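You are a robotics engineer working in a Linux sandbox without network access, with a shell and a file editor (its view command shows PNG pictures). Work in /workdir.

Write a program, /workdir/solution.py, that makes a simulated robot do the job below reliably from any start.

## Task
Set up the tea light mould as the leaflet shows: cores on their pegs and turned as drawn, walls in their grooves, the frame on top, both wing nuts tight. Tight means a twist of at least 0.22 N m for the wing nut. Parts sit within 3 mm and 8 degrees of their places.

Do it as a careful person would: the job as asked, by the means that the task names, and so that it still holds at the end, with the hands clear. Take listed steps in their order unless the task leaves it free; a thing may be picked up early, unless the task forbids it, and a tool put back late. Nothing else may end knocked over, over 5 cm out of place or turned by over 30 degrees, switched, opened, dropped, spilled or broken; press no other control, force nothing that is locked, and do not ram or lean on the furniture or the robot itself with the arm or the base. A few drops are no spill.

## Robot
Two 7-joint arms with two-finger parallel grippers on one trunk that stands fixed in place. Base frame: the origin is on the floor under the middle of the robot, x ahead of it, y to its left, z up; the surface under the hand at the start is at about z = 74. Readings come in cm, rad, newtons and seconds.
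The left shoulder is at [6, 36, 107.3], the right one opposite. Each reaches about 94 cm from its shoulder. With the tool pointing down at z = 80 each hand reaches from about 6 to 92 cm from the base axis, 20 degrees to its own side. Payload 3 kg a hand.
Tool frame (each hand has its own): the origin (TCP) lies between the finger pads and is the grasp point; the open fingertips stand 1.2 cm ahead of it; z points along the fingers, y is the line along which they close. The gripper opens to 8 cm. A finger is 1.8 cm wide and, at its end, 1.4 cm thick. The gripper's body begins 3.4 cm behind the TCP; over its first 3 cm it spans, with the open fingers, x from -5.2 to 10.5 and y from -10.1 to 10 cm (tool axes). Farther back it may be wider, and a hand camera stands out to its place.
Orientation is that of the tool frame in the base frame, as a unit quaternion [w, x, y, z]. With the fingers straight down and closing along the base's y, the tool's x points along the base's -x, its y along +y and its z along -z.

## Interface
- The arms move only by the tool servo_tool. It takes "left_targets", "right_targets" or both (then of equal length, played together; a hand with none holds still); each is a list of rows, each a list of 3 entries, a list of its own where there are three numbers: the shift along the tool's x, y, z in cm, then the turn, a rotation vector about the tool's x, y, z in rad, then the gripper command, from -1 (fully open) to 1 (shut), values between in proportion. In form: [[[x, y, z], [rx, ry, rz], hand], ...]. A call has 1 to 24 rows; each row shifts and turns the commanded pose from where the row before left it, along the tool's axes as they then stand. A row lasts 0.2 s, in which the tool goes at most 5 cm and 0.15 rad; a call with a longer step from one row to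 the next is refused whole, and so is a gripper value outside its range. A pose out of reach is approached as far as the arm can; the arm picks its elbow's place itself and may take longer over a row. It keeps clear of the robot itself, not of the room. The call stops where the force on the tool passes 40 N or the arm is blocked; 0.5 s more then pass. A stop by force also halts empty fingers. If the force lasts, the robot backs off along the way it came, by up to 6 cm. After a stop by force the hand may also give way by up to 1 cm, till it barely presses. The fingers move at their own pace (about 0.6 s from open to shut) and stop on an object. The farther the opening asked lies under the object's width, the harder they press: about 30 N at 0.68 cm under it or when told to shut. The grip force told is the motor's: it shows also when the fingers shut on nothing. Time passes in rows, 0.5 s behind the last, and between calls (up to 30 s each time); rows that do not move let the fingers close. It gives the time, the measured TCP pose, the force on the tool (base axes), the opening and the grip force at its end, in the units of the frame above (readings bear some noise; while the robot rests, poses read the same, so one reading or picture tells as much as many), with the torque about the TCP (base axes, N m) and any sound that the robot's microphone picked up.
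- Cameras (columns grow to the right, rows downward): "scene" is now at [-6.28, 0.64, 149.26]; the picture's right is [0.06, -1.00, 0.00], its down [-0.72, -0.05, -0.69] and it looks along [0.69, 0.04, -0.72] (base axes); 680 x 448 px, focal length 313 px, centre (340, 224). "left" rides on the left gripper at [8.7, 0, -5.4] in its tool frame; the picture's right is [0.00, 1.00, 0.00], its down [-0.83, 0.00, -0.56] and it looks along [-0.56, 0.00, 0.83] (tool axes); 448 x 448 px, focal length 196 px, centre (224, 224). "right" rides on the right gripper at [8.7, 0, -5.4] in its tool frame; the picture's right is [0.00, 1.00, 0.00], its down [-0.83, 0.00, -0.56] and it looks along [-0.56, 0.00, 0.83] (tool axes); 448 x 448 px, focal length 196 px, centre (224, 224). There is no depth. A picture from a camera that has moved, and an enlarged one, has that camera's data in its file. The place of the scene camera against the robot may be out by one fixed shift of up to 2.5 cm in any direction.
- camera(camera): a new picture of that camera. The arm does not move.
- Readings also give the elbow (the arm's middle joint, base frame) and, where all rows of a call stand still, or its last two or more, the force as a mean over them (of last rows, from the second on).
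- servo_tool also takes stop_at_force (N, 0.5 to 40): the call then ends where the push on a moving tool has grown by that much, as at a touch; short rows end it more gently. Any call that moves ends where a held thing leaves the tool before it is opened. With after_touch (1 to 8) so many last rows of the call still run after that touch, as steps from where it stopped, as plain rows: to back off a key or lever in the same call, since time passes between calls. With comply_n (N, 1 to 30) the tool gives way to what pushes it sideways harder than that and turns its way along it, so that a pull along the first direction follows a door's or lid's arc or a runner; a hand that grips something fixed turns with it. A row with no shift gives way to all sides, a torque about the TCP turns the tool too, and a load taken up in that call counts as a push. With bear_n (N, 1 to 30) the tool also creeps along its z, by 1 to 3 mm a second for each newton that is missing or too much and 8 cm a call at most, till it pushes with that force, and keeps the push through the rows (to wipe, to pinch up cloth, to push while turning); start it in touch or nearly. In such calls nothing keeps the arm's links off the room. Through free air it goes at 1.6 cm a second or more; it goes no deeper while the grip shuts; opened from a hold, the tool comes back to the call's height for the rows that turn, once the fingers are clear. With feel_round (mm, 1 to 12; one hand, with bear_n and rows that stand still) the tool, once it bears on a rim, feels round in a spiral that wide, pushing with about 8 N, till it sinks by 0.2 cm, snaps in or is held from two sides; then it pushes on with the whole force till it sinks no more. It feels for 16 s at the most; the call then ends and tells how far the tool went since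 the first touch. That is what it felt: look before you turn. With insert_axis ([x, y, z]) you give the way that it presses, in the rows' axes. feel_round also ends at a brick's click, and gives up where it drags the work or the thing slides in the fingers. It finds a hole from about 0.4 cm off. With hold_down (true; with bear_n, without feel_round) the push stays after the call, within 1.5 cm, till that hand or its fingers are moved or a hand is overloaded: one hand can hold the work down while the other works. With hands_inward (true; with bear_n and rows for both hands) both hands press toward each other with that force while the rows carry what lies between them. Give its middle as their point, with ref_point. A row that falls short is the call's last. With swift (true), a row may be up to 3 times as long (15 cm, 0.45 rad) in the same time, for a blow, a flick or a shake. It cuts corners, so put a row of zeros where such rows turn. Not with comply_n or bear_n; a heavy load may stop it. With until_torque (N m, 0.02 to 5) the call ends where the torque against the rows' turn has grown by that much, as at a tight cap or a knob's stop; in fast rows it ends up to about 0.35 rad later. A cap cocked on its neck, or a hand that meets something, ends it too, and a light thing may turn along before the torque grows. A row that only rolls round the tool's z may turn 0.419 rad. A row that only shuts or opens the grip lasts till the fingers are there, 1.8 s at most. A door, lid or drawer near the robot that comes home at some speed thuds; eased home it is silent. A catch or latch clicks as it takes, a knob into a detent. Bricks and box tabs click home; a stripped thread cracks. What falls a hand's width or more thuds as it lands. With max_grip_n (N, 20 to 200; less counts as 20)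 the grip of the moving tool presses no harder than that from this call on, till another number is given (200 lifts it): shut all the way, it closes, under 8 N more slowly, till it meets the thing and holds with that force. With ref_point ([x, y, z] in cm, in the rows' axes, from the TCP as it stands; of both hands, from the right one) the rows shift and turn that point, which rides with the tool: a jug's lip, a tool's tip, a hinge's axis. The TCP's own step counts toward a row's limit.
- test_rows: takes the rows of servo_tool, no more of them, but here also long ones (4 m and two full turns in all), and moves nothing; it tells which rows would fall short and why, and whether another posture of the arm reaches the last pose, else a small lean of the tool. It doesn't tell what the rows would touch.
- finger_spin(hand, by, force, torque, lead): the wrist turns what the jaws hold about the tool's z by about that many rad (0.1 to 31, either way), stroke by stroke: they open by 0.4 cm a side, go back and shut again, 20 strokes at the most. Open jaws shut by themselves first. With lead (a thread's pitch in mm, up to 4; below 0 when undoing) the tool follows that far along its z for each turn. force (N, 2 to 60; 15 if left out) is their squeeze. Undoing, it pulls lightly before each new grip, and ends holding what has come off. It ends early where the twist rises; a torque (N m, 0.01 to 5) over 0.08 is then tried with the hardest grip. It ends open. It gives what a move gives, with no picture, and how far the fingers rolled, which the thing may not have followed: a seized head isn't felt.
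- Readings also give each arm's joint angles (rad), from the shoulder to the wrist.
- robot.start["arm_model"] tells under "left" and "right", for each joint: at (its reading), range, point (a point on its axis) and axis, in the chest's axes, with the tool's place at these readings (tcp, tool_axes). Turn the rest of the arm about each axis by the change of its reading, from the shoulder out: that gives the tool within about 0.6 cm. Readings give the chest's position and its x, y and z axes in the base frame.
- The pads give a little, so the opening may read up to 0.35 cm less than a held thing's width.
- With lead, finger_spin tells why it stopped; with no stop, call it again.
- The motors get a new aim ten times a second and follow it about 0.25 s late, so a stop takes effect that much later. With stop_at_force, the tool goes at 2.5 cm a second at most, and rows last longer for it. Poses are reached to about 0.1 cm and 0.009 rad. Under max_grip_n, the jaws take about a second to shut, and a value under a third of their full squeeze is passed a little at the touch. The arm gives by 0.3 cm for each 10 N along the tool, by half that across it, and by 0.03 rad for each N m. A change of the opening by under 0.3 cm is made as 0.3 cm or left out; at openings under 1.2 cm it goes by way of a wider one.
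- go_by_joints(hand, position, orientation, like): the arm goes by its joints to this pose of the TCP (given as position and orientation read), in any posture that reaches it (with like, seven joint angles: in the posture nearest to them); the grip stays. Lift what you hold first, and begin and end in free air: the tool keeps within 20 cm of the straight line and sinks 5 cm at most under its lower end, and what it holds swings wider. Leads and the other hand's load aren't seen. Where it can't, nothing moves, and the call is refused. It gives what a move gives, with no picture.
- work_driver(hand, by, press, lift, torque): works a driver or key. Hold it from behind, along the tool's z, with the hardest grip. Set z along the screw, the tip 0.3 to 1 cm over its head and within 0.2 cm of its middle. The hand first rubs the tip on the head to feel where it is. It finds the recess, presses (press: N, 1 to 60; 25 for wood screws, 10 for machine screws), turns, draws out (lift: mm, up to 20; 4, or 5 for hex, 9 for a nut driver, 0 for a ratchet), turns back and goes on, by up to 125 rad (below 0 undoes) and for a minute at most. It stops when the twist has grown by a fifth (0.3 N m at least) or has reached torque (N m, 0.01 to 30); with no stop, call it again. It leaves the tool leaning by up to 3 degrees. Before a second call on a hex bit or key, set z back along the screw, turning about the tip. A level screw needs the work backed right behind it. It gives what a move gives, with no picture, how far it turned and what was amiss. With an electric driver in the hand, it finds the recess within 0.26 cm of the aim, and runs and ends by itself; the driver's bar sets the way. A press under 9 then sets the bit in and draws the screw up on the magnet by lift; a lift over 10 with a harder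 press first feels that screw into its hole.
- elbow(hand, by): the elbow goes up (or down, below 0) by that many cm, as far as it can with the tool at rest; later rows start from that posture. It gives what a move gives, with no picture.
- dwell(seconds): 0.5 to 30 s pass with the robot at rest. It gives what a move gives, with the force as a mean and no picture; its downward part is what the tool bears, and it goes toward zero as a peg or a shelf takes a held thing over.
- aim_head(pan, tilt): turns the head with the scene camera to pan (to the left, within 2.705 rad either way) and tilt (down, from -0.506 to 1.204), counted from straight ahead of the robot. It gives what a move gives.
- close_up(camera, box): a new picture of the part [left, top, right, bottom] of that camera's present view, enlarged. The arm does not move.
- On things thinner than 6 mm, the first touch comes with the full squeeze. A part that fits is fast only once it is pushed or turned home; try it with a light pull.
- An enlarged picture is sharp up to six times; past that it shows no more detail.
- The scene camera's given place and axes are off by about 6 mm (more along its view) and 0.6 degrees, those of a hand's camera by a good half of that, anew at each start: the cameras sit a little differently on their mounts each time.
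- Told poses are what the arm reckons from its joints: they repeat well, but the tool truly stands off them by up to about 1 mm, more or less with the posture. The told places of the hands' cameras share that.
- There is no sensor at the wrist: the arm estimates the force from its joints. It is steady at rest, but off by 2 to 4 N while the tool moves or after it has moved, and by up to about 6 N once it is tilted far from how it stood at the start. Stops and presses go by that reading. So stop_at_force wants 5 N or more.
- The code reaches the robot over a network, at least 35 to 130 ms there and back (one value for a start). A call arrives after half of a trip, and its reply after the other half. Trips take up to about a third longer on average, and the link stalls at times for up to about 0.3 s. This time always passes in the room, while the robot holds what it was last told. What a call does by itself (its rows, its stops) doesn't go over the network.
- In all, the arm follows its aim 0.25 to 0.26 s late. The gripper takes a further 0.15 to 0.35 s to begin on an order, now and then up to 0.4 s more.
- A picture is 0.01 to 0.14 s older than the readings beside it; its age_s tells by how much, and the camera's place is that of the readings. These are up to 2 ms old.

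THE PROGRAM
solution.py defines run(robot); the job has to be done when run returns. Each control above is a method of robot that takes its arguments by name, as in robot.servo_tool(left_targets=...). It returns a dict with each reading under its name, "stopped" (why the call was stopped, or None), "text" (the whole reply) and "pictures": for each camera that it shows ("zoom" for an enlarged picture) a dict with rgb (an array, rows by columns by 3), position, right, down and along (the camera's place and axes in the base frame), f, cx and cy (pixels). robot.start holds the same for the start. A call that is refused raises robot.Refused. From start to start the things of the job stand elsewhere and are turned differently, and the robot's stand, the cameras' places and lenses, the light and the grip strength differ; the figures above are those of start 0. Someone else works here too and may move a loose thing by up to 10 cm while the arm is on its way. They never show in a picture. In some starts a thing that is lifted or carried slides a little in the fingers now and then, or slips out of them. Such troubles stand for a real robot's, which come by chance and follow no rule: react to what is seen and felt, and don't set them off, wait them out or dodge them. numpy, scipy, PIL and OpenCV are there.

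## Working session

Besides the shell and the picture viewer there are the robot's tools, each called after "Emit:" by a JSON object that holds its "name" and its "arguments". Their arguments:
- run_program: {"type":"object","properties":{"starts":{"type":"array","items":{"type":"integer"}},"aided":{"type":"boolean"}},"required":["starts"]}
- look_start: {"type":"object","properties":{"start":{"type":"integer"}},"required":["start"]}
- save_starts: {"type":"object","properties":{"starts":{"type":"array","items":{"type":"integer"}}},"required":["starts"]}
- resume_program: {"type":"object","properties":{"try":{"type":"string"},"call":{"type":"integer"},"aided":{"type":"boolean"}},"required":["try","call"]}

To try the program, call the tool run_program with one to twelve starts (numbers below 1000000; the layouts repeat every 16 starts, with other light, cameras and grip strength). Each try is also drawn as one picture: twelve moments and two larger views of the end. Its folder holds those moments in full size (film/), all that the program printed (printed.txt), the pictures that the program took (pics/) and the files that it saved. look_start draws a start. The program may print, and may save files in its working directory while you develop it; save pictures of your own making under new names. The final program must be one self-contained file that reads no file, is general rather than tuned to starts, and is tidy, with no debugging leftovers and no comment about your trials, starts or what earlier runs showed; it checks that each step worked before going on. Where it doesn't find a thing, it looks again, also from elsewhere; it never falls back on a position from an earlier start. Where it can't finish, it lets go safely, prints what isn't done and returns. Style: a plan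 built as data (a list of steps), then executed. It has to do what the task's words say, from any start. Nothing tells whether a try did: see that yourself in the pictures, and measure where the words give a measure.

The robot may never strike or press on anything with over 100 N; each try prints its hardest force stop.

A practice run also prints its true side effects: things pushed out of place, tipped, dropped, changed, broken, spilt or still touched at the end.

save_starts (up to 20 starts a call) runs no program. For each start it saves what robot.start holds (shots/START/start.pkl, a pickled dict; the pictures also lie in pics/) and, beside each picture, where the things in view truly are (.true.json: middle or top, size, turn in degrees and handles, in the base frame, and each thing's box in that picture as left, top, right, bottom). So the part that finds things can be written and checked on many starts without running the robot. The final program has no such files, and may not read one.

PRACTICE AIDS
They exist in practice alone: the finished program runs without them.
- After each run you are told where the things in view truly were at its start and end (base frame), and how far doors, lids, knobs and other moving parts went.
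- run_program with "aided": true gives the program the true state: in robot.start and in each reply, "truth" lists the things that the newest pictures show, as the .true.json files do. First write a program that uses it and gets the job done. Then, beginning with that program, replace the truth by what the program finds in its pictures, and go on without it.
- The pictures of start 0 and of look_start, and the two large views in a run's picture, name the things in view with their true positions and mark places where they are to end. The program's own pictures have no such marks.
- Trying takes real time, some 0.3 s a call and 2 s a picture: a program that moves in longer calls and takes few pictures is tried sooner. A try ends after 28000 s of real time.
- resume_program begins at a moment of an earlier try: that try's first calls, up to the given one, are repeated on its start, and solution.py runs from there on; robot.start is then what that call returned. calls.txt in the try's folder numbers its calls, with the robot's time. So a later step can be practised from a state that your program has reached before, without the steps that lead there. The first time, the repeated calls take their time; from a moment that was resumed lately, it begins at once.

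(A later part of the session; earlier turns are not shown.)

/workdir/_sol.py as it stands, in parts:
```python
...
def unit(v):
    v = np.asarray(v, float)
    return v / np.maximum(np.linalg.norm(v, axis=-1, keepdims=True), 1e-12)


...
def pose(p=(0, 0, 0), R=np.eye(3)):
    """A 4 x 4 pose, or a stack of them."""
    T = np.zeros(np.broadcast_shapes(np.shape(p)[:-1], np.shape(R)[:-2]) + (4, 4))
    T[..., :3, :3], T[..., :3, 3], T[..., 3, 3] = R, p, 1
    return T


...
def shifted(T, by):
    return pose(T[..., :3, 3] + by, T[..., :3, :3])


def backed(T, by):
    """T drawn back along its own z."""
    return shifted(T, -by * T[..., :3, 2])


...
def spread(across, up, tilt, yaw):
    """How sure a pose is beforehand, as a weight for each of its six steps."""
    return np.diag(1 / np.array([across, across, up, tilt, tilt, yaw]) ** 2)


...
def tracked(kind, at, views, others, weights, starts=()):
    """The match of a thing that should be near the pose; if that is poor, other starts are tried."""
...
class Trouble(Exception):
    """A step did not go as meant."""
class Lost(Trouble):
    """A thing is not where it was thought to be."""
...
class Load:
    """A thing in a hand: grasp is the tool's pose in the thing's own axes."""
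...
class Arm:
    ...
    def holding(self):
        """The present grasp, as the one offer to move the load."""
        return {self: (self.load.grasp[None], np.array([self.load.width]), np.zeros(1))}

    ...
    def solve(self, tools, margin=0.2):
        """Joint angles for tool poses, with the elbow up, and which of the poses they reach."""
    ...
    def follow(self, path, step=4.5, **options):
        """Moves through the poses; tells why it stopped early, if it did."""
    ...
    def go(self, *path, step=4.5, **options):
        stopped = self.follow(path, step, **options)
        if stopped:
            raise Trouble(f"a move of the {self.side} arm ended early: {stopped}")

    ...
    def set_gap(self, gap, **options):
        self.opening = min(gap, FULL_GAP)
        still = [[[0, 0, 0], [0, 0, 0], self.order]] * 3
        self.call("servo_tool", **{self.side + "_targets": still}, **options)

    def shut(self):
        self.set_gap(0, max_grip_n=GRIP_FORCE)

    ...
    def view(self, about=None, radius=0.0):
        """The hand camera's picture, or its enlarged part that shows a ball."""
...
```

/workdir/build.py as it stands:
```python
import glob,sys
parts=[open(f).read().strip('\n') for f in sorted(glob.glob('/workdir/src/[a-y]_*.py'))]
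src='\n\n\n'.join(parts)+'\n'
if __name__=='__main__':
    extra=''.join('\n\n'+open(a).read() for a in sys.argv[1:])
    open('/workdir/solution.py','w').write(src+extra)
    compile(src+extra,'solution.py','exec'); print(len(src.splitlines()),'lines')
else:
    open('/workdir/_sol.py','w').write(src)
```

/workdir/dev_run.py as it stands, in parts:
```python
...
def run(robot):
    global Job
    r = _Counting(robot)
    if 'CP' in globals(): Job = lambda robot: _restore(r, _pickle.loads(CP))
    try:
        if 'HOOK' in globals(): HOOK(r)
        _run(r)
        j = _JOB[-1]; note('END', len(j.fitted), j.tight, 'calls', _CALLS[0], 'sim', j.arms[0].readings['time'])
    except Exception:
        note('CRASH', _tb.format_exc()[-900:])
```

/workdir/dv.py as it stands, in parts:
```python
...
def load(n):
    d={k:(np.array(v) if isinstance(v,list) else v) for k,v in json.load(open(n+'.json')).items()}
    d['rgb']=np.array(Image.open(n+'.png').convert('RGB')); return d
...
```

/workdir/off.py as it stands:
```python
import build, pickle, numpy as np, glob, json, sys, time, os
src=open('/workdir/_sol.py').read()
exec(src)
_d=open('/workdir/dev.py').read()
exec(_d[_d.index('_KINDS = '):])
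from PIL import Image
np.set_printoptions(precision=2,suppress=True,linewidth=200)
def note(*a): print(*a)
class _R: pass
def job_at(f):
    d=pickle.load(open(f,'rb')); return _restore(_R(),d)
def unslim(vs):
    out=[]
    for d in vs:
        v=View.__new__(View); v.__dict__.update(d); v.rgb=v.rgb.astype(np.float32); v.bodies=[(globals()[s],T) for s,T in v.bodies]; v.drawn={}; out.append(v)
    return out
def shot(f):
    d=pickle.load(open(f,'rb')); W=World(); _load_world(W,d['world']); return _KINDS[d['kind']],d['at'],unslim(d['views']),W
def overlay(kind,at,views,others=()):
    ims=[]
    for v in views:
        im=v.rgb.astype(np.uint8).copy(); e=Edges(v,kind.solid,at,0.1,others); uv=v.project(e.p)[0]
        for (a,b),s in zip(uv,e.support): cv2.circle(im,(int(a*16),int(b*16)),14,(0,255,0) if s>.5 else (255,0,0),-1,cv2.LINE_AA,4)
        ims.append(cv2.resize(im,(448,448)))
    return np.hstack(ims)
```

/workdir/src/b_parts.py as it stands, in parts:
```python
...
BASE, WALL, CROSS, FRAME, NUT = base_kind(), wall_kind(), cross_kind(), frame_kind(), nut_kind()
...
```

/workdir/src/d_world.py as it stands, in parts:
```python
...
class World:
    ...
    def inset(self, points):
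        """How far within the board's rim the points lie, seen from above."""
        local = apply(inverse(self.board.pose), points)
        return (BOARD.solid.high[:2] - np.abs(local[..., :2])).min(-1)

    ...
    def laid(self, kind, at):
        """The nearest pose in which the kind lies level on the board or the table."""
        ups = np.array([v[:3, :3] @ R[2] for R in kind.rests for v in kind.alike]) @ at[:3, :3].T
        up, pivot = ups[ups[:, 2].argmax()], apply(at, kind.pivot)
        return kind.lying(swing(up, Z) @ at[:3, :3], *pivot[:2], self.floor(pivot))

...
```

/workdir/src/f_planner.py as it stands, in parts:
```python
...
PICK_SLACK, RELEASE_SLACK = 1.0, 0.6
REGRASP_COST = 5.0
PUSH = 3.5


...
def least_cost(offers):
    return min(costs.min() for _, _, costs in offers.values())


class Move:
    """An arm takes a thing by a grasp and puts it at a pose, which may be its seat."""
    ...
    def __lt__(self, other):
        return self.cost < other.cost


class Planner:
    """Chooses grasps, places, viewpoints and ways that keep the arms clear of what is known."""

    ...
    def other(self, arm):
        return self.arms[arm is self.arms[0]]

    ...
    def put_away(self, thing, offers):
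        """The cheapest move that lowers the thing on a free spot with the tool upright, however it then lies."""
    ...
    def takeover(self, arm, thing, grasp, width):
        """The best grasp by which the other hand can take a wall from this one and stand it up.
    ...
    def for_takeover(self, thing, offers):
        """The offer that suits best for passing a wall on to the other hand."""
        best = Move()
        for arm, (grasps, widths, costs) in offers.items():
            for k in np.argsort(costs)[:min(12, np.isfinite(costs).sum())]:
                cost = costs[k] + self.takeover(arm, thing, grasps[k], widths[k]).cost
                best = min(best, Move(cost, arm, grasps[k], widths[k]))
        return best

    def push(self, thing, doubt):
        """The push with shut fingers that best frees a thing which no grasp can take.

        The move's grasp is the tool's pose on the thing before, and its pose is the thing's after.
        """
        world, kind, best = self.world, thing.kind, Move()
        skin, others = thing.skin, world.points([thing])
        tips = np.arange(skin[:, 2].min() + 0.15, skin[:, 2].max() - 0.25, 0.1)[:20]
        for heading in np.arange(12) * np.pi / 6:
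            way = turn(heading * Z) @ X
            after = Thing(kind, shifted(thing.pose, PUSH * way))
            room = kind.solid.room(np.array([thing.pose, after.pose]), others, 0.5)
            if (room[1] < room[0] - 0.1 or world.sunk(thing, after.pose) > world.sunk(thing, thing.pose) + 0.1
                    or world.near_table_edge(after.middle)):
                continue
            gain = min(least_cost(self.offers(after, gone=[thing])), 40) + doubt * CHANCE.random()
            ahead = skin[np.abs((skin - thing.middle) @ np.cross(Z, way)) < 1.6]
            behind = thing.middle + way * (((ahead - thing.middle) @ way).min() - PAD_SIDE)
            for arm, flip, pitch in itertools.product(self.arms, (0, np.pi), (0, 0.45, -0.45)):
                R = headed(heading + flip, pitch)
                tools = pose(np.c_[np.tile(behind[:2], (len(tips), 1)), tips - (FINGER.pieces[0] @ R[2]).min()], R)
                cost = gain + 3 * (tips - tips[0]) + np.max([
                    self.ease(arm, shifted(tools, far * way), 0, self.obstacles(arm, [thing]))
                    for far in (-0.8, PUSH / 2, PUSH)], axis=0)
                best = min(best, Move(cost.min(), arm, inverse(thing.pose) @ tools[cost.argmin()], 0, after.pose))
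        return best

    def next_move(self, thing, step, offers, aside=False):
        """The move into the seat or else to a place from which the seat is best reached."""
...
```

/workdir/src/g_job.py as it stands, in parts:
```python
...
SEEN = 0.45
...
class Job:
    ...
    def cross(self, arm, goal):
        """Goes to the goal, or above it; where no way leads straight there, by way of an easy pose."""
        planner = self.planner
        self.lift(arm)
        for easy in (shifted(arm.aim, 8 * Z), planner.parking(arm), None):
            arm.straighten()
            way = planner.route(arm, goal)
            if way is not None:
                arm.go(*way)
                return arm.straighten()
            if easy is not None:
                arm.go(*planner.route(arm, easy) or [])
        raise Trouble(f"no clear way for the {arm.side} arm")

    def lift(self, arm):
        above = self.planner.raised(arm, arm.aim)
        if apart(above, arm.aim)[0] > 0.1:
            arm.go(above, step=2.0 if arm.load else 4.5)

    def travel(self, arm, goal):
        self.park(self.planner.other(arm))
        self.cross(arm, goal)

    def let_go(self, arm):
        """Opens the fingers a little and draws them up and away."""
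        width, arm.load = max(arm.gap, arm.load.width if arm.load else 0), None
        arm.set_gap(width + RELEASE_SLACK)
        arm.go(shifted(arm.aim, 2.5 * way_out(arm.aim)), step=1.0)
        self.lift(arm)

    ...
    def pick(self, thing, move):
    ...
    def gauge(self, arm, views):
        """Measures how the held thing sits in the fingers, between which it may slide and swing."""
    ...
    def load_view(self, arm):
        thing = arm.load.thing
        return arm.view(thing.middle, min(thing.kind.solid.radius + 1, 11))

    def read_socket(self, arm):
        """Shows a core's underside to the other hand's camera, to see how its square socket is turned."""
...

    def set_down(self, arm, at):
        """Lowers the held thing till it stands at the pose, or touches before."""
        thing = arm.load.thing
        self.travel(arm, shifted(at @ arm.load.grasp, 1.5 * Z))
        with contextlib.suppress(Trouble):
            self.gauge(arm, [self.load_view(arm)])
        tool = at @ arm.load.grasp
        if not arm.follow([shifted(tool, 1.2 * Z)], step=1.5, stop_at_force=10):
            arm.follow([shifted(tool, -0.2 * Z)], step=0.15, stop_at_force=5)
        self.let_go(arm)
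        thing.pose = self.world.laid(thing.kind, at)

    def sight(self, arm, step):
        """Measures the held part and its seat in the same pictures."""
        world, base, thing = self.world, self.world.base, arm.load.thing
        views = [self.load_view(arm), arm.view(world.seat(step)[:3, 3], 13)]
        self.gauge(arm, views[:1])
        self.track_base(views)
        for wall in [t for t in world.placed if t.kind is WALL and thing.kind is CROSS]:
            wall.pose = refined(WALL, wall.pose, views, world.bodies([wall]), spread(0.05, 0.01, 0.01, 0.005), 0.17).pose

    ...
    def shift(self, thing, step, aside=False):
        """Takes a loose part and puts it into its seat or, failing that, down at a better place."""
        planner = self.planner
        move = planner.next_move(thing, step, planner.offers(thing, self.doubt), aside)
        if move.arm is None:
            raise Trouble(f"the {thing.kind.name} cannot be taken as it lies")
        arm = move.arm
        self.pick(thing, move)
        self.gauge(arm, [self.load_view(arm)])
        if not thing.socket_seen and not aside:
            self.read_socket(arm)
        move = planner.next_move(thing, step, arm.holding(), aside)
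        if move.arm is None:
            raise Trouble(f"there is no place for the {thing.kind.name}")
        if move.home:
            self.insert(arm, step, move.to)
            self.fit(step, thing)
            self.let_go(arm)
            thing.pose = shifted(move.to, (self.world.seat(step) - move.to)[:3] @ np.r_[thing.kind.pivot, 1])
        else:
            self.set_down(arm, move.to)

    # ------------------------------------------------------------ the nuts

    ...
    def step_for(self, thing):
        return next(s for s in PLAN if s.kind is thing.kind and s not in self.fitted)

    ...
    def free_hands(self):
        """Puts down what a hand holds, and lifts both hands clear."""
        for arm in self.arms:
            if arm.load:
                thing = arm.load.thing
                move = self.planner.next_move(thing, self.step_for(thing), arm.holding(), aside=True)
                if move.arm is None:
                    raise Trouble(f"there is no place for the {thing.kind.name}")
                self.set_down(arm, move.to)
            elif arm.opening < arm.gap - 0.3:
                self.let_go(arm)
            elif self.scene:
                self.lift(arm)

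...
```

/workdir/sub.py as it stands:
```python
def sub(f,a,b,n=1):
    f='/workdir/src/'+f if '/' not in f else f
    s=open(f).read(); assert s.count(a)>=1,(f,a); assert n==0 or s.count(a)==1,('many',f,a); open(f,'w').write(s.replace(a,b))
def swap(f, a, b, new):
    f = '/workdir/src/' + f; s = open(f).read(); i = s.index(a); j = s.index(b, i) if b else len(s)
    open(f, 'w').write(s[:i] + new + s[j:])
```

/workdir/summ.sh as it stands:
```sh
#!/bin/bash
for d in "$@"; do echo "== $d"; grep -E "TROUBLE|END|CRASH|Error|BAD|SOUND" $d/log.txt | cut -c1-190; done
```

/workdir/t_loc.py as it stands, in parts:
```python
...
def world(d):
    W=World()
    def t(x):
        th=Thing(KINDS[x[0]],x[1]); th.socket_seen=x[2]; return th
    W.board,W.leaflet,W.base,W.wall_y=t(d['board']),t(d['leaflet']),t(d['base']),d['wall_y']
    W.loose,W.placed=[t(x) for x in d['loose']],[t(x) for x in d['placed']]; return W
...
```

```bash
cd /workdir && cat > /tmp/e2.py <<'EOF'
from sub import sub, swap
f='src/f_planner.py'
sub(f, '''        return self.cost < other.cost
''', '''        return self.cost < other.cost

    def __bool__(self):
        return self.arm is not None
''')
sub(f, '''        best = Move()
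        for arm, (grasps, widths, costs) in offers.items():
            for k in np.argsort(costs)[:min(12, np.isfinite(costs).sum())]:''', '''        best = Move()
        for arm, (grasps, widths, costs) in offers.items() if thing.kind is WALL else ():
            for k in np.argsort(costs)[:min(16, np.isfinite(costs).sum())]:''')
f='src/g_job.py'
swap('g_job.py', '    def set_down(self, arm, at):', '    def sight(self, arm, step):', '''    def hand_over(self, arm):
        """Passes a wall that was lying flat to the other hand, which takes it by its faces."""
        thing = arm.load.thing
        move = self.planner.takeover(arm, thing, arm.load.grasp, arm.load.width)
        if not move:
            raise Trouble("the hands find no place to meet")
        self.travel(arm, move.to @ arm.load.grasp)
        self.gauge(arm, [self.load_view(arm)])
        taker, gap = move.arm, move.width + 2 * PICK_SLACK
        taker.opening = gap
        self.cross(taker, backed(thing.pose @ move.grasp, 5))
        views = [taker.view(thing.middle, 11)]
        match = tracked(thing.kind, thing.pose, views, arm.bodies, spread(0.2, 0.2, 0.02, 0.02))
        if match.edges < SEEN:
            raise Lost(thing)
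        tool = match.pose @ move.grasp
        if not taker.follow([backed(tool, 4), tool], step=0.5, stop_at_force=8):
            taker.shut()
        if abs(taker.gap - move.width) > 0.45:
            taker.set_gap(gap)
            taker.go(backed(tool, 5))
            raise Trouble(f"the {taker.side} hand did not get hold of the {thing.kind.name}")
        arm.load, taker.load = None, Load(thing, move.grasp, taker.gap)
        arm.set_gap(arm.gap + 2 * PICK_SLACK)
        arm.go(backed(arm.aim, 5), step=1.0)
        self.gauge(taker, [self.load_view(taker)])
        return taker

    def set_down(self, arm, move):
        """Lowers the held thing till it stands as the move wants, or touches before."""
        thing = arm.load.thing
        move = move or self.planner.put_away(thing, arm.holding())
        if not move:
            raise Trouble(f"there is no place for the {thing.kind.name}")
        self.travel(arm, shifted(move.to @ arm.load.grasp, 1.5 * Z))
        with contextlib.suppress(Trouble):
            self.gauge(arm, [self.load_view(arm)])
        tool = move.to @ arm.load.grasp
        if not arm.follow([shifted(tool, 1.2 * Z)], step=1.5, stop_at_force=10):
            arm.follow([shifted(tool, -0.2 * Z)], step=0.15, stop_at_force=5)
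        self.let_go(arm)
        thing.pose = self.world.laid(thing.kind, move.to)

    def nudge(self, thing):
        """Pushes a thing that cannot be taken as it lies a little way, with shut fingers."""
        move = self.planner.push(thing, self.doubt)
        if not move:
            raise Trouble(f"the {thing.kind.name} cannot be taken as it lies")
        arm, way = move.arm, unit((move.to - thing.pose)[:3, 3])
        start = shifted(thing.pose @ move.grasp, -PUSH_LEAD * way)
        arm.opening = 0.0
        self.travel(arm, shifted(start, 3 * Z))
        arm.go(shifted(start, 3 * Z), start, step=0.5, stop_at_force=7)
        arm.follow([shifted(start, (PUSH_LEAD + PUSH) * way)], step=0.5, stop_at_force=10)
        arm.go(shifted(arm.aim, 2 * Z - 0.5 * way), step=1.0)
        thing.pose, self.doubt = move.to, self.doubt + 1

''')
swap('g_job.py', '        planner = self.planner\n        move = planner.next_move(thing, step, planner.offers(thing, self.doubt), aside)', '        if move.home:\n', '''        planner = self.planner
        offers = planner.offers(thing, self.doubt)
        move = (planner.next_move(thing, step, offers, aside) or planner.for_takeover(thing, offers)
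                or planner.put_away(thing, offers))
        if not move:
            return self.nudge(thing)
        arm = move.arm
        self.pick(thing, move)
        self.gauge(arm, [self.load_view(arm)])
        if not thing.socket_seen and not aside:
            self.read_socket(arm)
        move = planner.next_move(thing, step, arm.holding(), aside)
        if not move and planner.for_takeover(thing, arm.holding()):
            arm = self.hand_over(arm)
            move = planner.next_move(thing, step, arm.holding(), aside)
''')
sub(f, "            self.set_down(arm, move.to)\n\n    # ------------------------------------------------------------ the nuts", "            self.set_down(arm, move)\n\n    # ------------------------------------------------------------ the nuts")
sub(f, '''                move = self.planner.next_move(thing, self.step_for(thing), arm.holding(), aside=True)
                if move.arm is None:
                    raise Trouble(f"there is no place for the {thing.kind.name}")
                self.set_down(arm, move.to)
''', '''                self.set_down(arm, self.planner.next_move(thing, self.step_for(thing), arm.holding(), aside=True))
''')
sub('src/f_planner.py', "PUSH = 3.5\n", "PUSH, PUSH_LEAD = 3.5, 0.8\n")
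sub('src/f_planner.py', "for far in (-0.8, PUSH / 2, PUSH)", "for far in (-PUSH_LEAD, PUSH / 2, PUSH)")
EOF
python3 /tmp/e2.py; cat > t_ho.py <<'EOF'
exec(open("off.py").read())
j=job_at('runs/030_start11/cp562.pkl'); P=j.planner
th=[t for t in j.world.loose if t.kind is WALL][0]; step=j.step_for(th)
t=time.time(); off=P.offers(th); print(least_cost(off), time.time()-t)
m=P.next_move(th,step,off); print(bool(m), time.time()-t)
m=P.for_takeover(th,off); print(m.cost,m.arm and m.arm.side,m.grasp, time.time()-t)
k=P.takeover(m.arm,th,m.grasp,m.width); print(k.cost,k.arm.side,k.grasp,'\n',k.to@m.grasp,'\n',k.to@k.grasp)
print(m.arm.solve((k.to@m.grasp)[None]),k.arm.solve((k.to@k.grasp)[None]))
m=P.put_away(th,off); print(m.cost,m.to, time.time()-t)
j=job_at('runs/030_start14/cp1102.pkl'); P=j.planner
th=[t for t in j.world.loose if t.kind is NUT][0]; print(th.pose, j.world.inset(th.middle))
t=time.time(); off=P.offers(th); print(least_cost(off), time.time()-t)
m=P.next_move(th,j.step_for(th),off); print(bool(m), time.time()-t)
m=P.put_away(th,off); print(m.cost,m.to, time.time()-t)
m=P.push(th,0); print(m.cost,m.arm.side,th.pose@m.grasp,m.to[:3,3]-th.pose[:3,3], time.time()-t)
EOF
python3 t_ho.py
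```

```text
3.8867198228607336 0.08417487144470215
False 14.292901277542114
15.840357498418754 right [[ 1.    0.   -0.    6.  ]
 [ 0.    0.   -1.    0.8 ]
 [ 0.    1.   -0.    2.25]
 [ 0.    0.    0.    1.  ]] 19.4690523147583
9.91985071784844 left [[ 1.   0.   0.   0. ]
 [ 0.  -1.   0.   0. ]
 [ 0.   0.  -1.   3.7]
 [ 0.   0.   0.   1. ]] 
 [[-0.   -0.71 -0.71 46.57]
 [-1.    0.    0.   -6.  ]
 [ 0.    0.71 -0.71 93.57]
 [ 0.    0.    0.    1.  ]] 
 [[-0.   -0.71  0.71 44.97]
 [-1.    0.   -0.    0.  ]
 [ 0.   -0.71 -0.71 94.03]
 [ 0.    0.    0.    1.  ]]
(array([[ 0.21,  0.48,  0.33,  1.81,  0.23,  1.57, -1.1 ]]), array([ True])) (array([[ 0.43,  0.08,  0.37,  2.44, -1.55,  0.56, -2.56]]), array([ True]))
5.162230026942343 [[ -1.    -0.     0.    54.28]
 [  0.     0.     1.   -44.42]
 [ -0.     1.     0.    75.4 ]
 [  0.     0.     0.     1.  ]] 19.999151468276978
[[ -0.66   0.18  -0.73  65.03]
 [ -0.71   0.19   0.68 -13.26]
 [  0.26   0.97  -0.    74.74]
 [  0.     0.     0.     1.  ]] -1.0060598958601545
inf 0.029404401779174805
False 0.02948760986328125
inf None 0.22040295600891113
9.842432783991077 right [[  0.87  -0.5   -0.    62.36]
 [ -0.5   -0.87   0.   -11.46]
 [ -0.    -0.    -1.    76.34]
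 [  0.     0.     0.     1.  ]] [ 3.03 -1.75  0.  ] 8.578893184661865
```

```bash
cd /workdir && cat mkcp.py && cat > mkcp.py <<'EOF'
import sys, pickle
out = {}
for spec in sys.argv[1:]:
    run, n = spec.split(':')
    d = pickle.load(open(f'runs/{run}/cp{n}.pkl', 'rb'))
    for p in d['start']['pictures'].values():
        p['rgb'] = p['rgb'][::4, ::4].copy()
    out[tuple(round(v) for v in d['readings']['left_position'] + d['readings']['right_position']) + (d['readings']['time'],)] = pickle.dumps(d)
    print(run, n, d['readings']['time'])
open('dev_cp.py', 'w').write('CPS = %r\n' % out)
EOF
sed -i "s/    if 'CP' in globals(): Job = lambda robot: _restore(r, _pickle.loads(CP))/    if 'CPS' in globals():\n        CP = min(CPS.items(), key=lambda kv: np.abs(np.array(kv[0][:6]) - np.r_[robot.start['left_position'], robot.start['right_position']]).sum() + 0.01 * abs(kv[0][6] - robot.start['time']))[1]\n        Job = lambda robot: _restore(r, _pickle.loads(CP))/" dev_run.py && python3 mkcp.py 030_start11:562 030_start14:1102 && python3 build.py dev.py dev_cp.py dev_run.py; ls -la solution.py; sed -n '560,564p' runs/030_start11/calls.txt | cut -c1-150;  sed -n '1100,1104p' runs/030_start14/calls.txt | cut -c1-150
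```

```text
import sys,glob
f='/workdir/runs/%s/cp%s.pkl'%(sys.argv[1],sys.argv[2])
import pickle,zlib,base64
d=pickle.load(open(f,'rb'))
for k,p in d['start']['pictures'].items(): p['rgb']=p['rgb'][::2,::2]
open('/workdir/dev_cp.py','w').write('import zlib as _z, base64 as _b\nCP=_z.decompress(_b.b85decode(%r))\n'%base64.b85encode(zlib.compress(pickle.dumps(d))))
030_start11 562 1732.7
030_start14 1102 2431.1
2443 lines
-rw-r--r-- 1 agent agent 1001619 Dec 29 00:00 solution.py
560 1731.4 s servo_tool
561 1732.7 s go_by_joints
562 1732.7 s close_up
563 1739.8 s servo_tool
564 1739.9 s close_up
1100 2429.8 s servo_tool
1101 2431.1 s go_by_joints
1102 2431.2 s close_up
1103 2434.6 s servo_tool
1104 2434.7 s close_up
```

Emit:
{"name": "resume_program", "arguments": {"try": "030_start11", "call": 562, "aided": true}}

```text
start 11: the program ran to its end; ended at 2849 s after 683 calls; force stops 0; side effects: none; picture: runs/032_start11/film.png
truly, at the start (base frame, cm): mould base middle [69.0, -0.2, 78.8], turned -83.0 degrees; star core middle [54.8, -23.4, 76.1], turned -22.0 degrees; heart core middle [64.9, 22.8, 76.1], turned -108.0 degrees; hexagon core middle [79.4, -10.1, 76.1], turned 120.0 degrees; grooved wall middle [72.3, 36.8, 77.0], turned -43.0 degrees; grooved wall middle [64.2, -29.1, 77.0], turned -118.0 degrees; cross wall middle [51.6, 16.0, 76.8], turned -124.0 degrees; cross wall middle [77.8, 14.3, 76.8], turned -14.0 degrees; cross wall middle [81.8, 4.4, 76.8], turned 13.0 degrees; cross wall middle [84.5, -20.1, 76.8], turned -144.0 degrees; clamp frame middle [56.4, -3.1, 75.3], turned -88.0 degrees; wing nut middle [48.5, 22.4, 74.6], turned -173.0 degrees; wing nut middle [74.0, -33.5, 75.5], turned 154.0 degrees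; work board middle [68.1, -2.8, 74.4], turned -88.0 degrees
truly, at the end (base frame, cm): mould base middle [68.6, -0.1, 78.8], turned -83.0 degrees; star core middle [68.0, 5.9, 77.7], turned -82.0 degrees; heart core middle [68.6, -0.1, 77.7], turned -82.0 degrees; hexagon core middle [69.3, -6.0, 77.7], turned 97.0 degrees; grooved wall middle [71.7, 0.3, 78.1], turned 97.0 degrees; grooved wall middle [65.5, -0.4, 78.1], turned -83.0 degrees; cross wall middle [69.0, -3.0, 78.4], turned -83.0 degrees; cross wall middle [68.3, 2.9, 78.4], turned 96.0 degrees; cross wall middle [69.7, -9.0, 78.4], turned 96.0 degrees; cross wall middle [67.5, 8.9, 78.4], turned -84.0 degrees; clamp frame middle [68.6, -0.1, 80.9], turned -83.0 degrees; wing nut middle [70.0, -11.9, 82.4], turned 54.0 degrees; wing nut middle [67.2, 11.8, 82.4], turned 39.0 degrees
The mould is set up.
```

Emit:
{"name": "resume_program", "arguments": {"try": "030_start14", "call": 1102, "aided": true}}

```text
start 14: the program ran to its end; ended at 2873 s after 221 calls; force stops 0; side effects: none; picture: runs/033_start14/film.png
truly, at the start (base frame, cm): mould base middle [47.3, -9.3, 78.8], turned 87.0 degrees; star core middle [57.1, 4.4, 76.1], turned 151.0 degrees; heart core middle [40.8, 23.2, 76.1], turned 96.0 degrees; hexagon core middle [57.7, -8.3, 76.1], turned 113.0 degrees; grooved wall middle [45.4, 42.1, 77.0], turned 33.0 degrees; grooved wall middle [56.2, -33.8, 77.0], turned -81.0 degrees; cross wall middle [57.3, 40.4, 76.8], turned 175.0 degrees; cross wall middle [60.5, 18.7, 76.8], turned 129.0 degrees; cross wall middle [45.6, -28.9, 76.8], turned 116.0 degrees; cross wall middle [38.8, -35.0, 76.8], turned -151.0 degrees; clamp frame middle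 [34.8, 3.9, 75.3], turned -91.0 degrees; wing nut middle [59.3, 29.0, 75.5], turned 113.0 degrees; wing nut middle [64.3, -12.8, 74.7], turned -132.0 degrees; mould leaflet middle [79.0, 15.0, 87.3], turned -82.0 degrees; work board middle [46.6, 3.6, 74.4], turned -91.0 degrees
truly, at the end (base frame, cm): mould base middle [47.1, -9.1, 78.8], turned 88.0 degrees; star core middle [46.7, -15.1, 77.7], turned 88.0 degrees; heart core middle [47.1, -9.1, 77.7], turned 88.0 degrees; hexagon core middle [47.3, -3.1, 77.7], turned -92.0 degrees; grooved wall middle [50.2, -9.2, 78.1], turned 88.0 degrees; grooved wall middle [44.0, -9.0, 78.1], turned -92.0 degrees; cross wall middle [47.4, -0.2, 78.4], turned 88.0 degrees; cross wall middle [47.0, -12.1, 78.4], turned 88.0 degrees; cross wall middle [47.2, -6.1, 78.4], turned -92.0 degrees; cross wall middle [46.8, -18.1, 78.4], turned 88.0 degrees; clamp frame middle [47.1, -9.1, 80.9], turned -92.0 degrees; wing nut middle [46.7, -21.0, 82.4], turned -175.0 degrees; wing nut middle [47.6, 2.8, 82.4], turned 51.0 degrees
The mould is set up.
```

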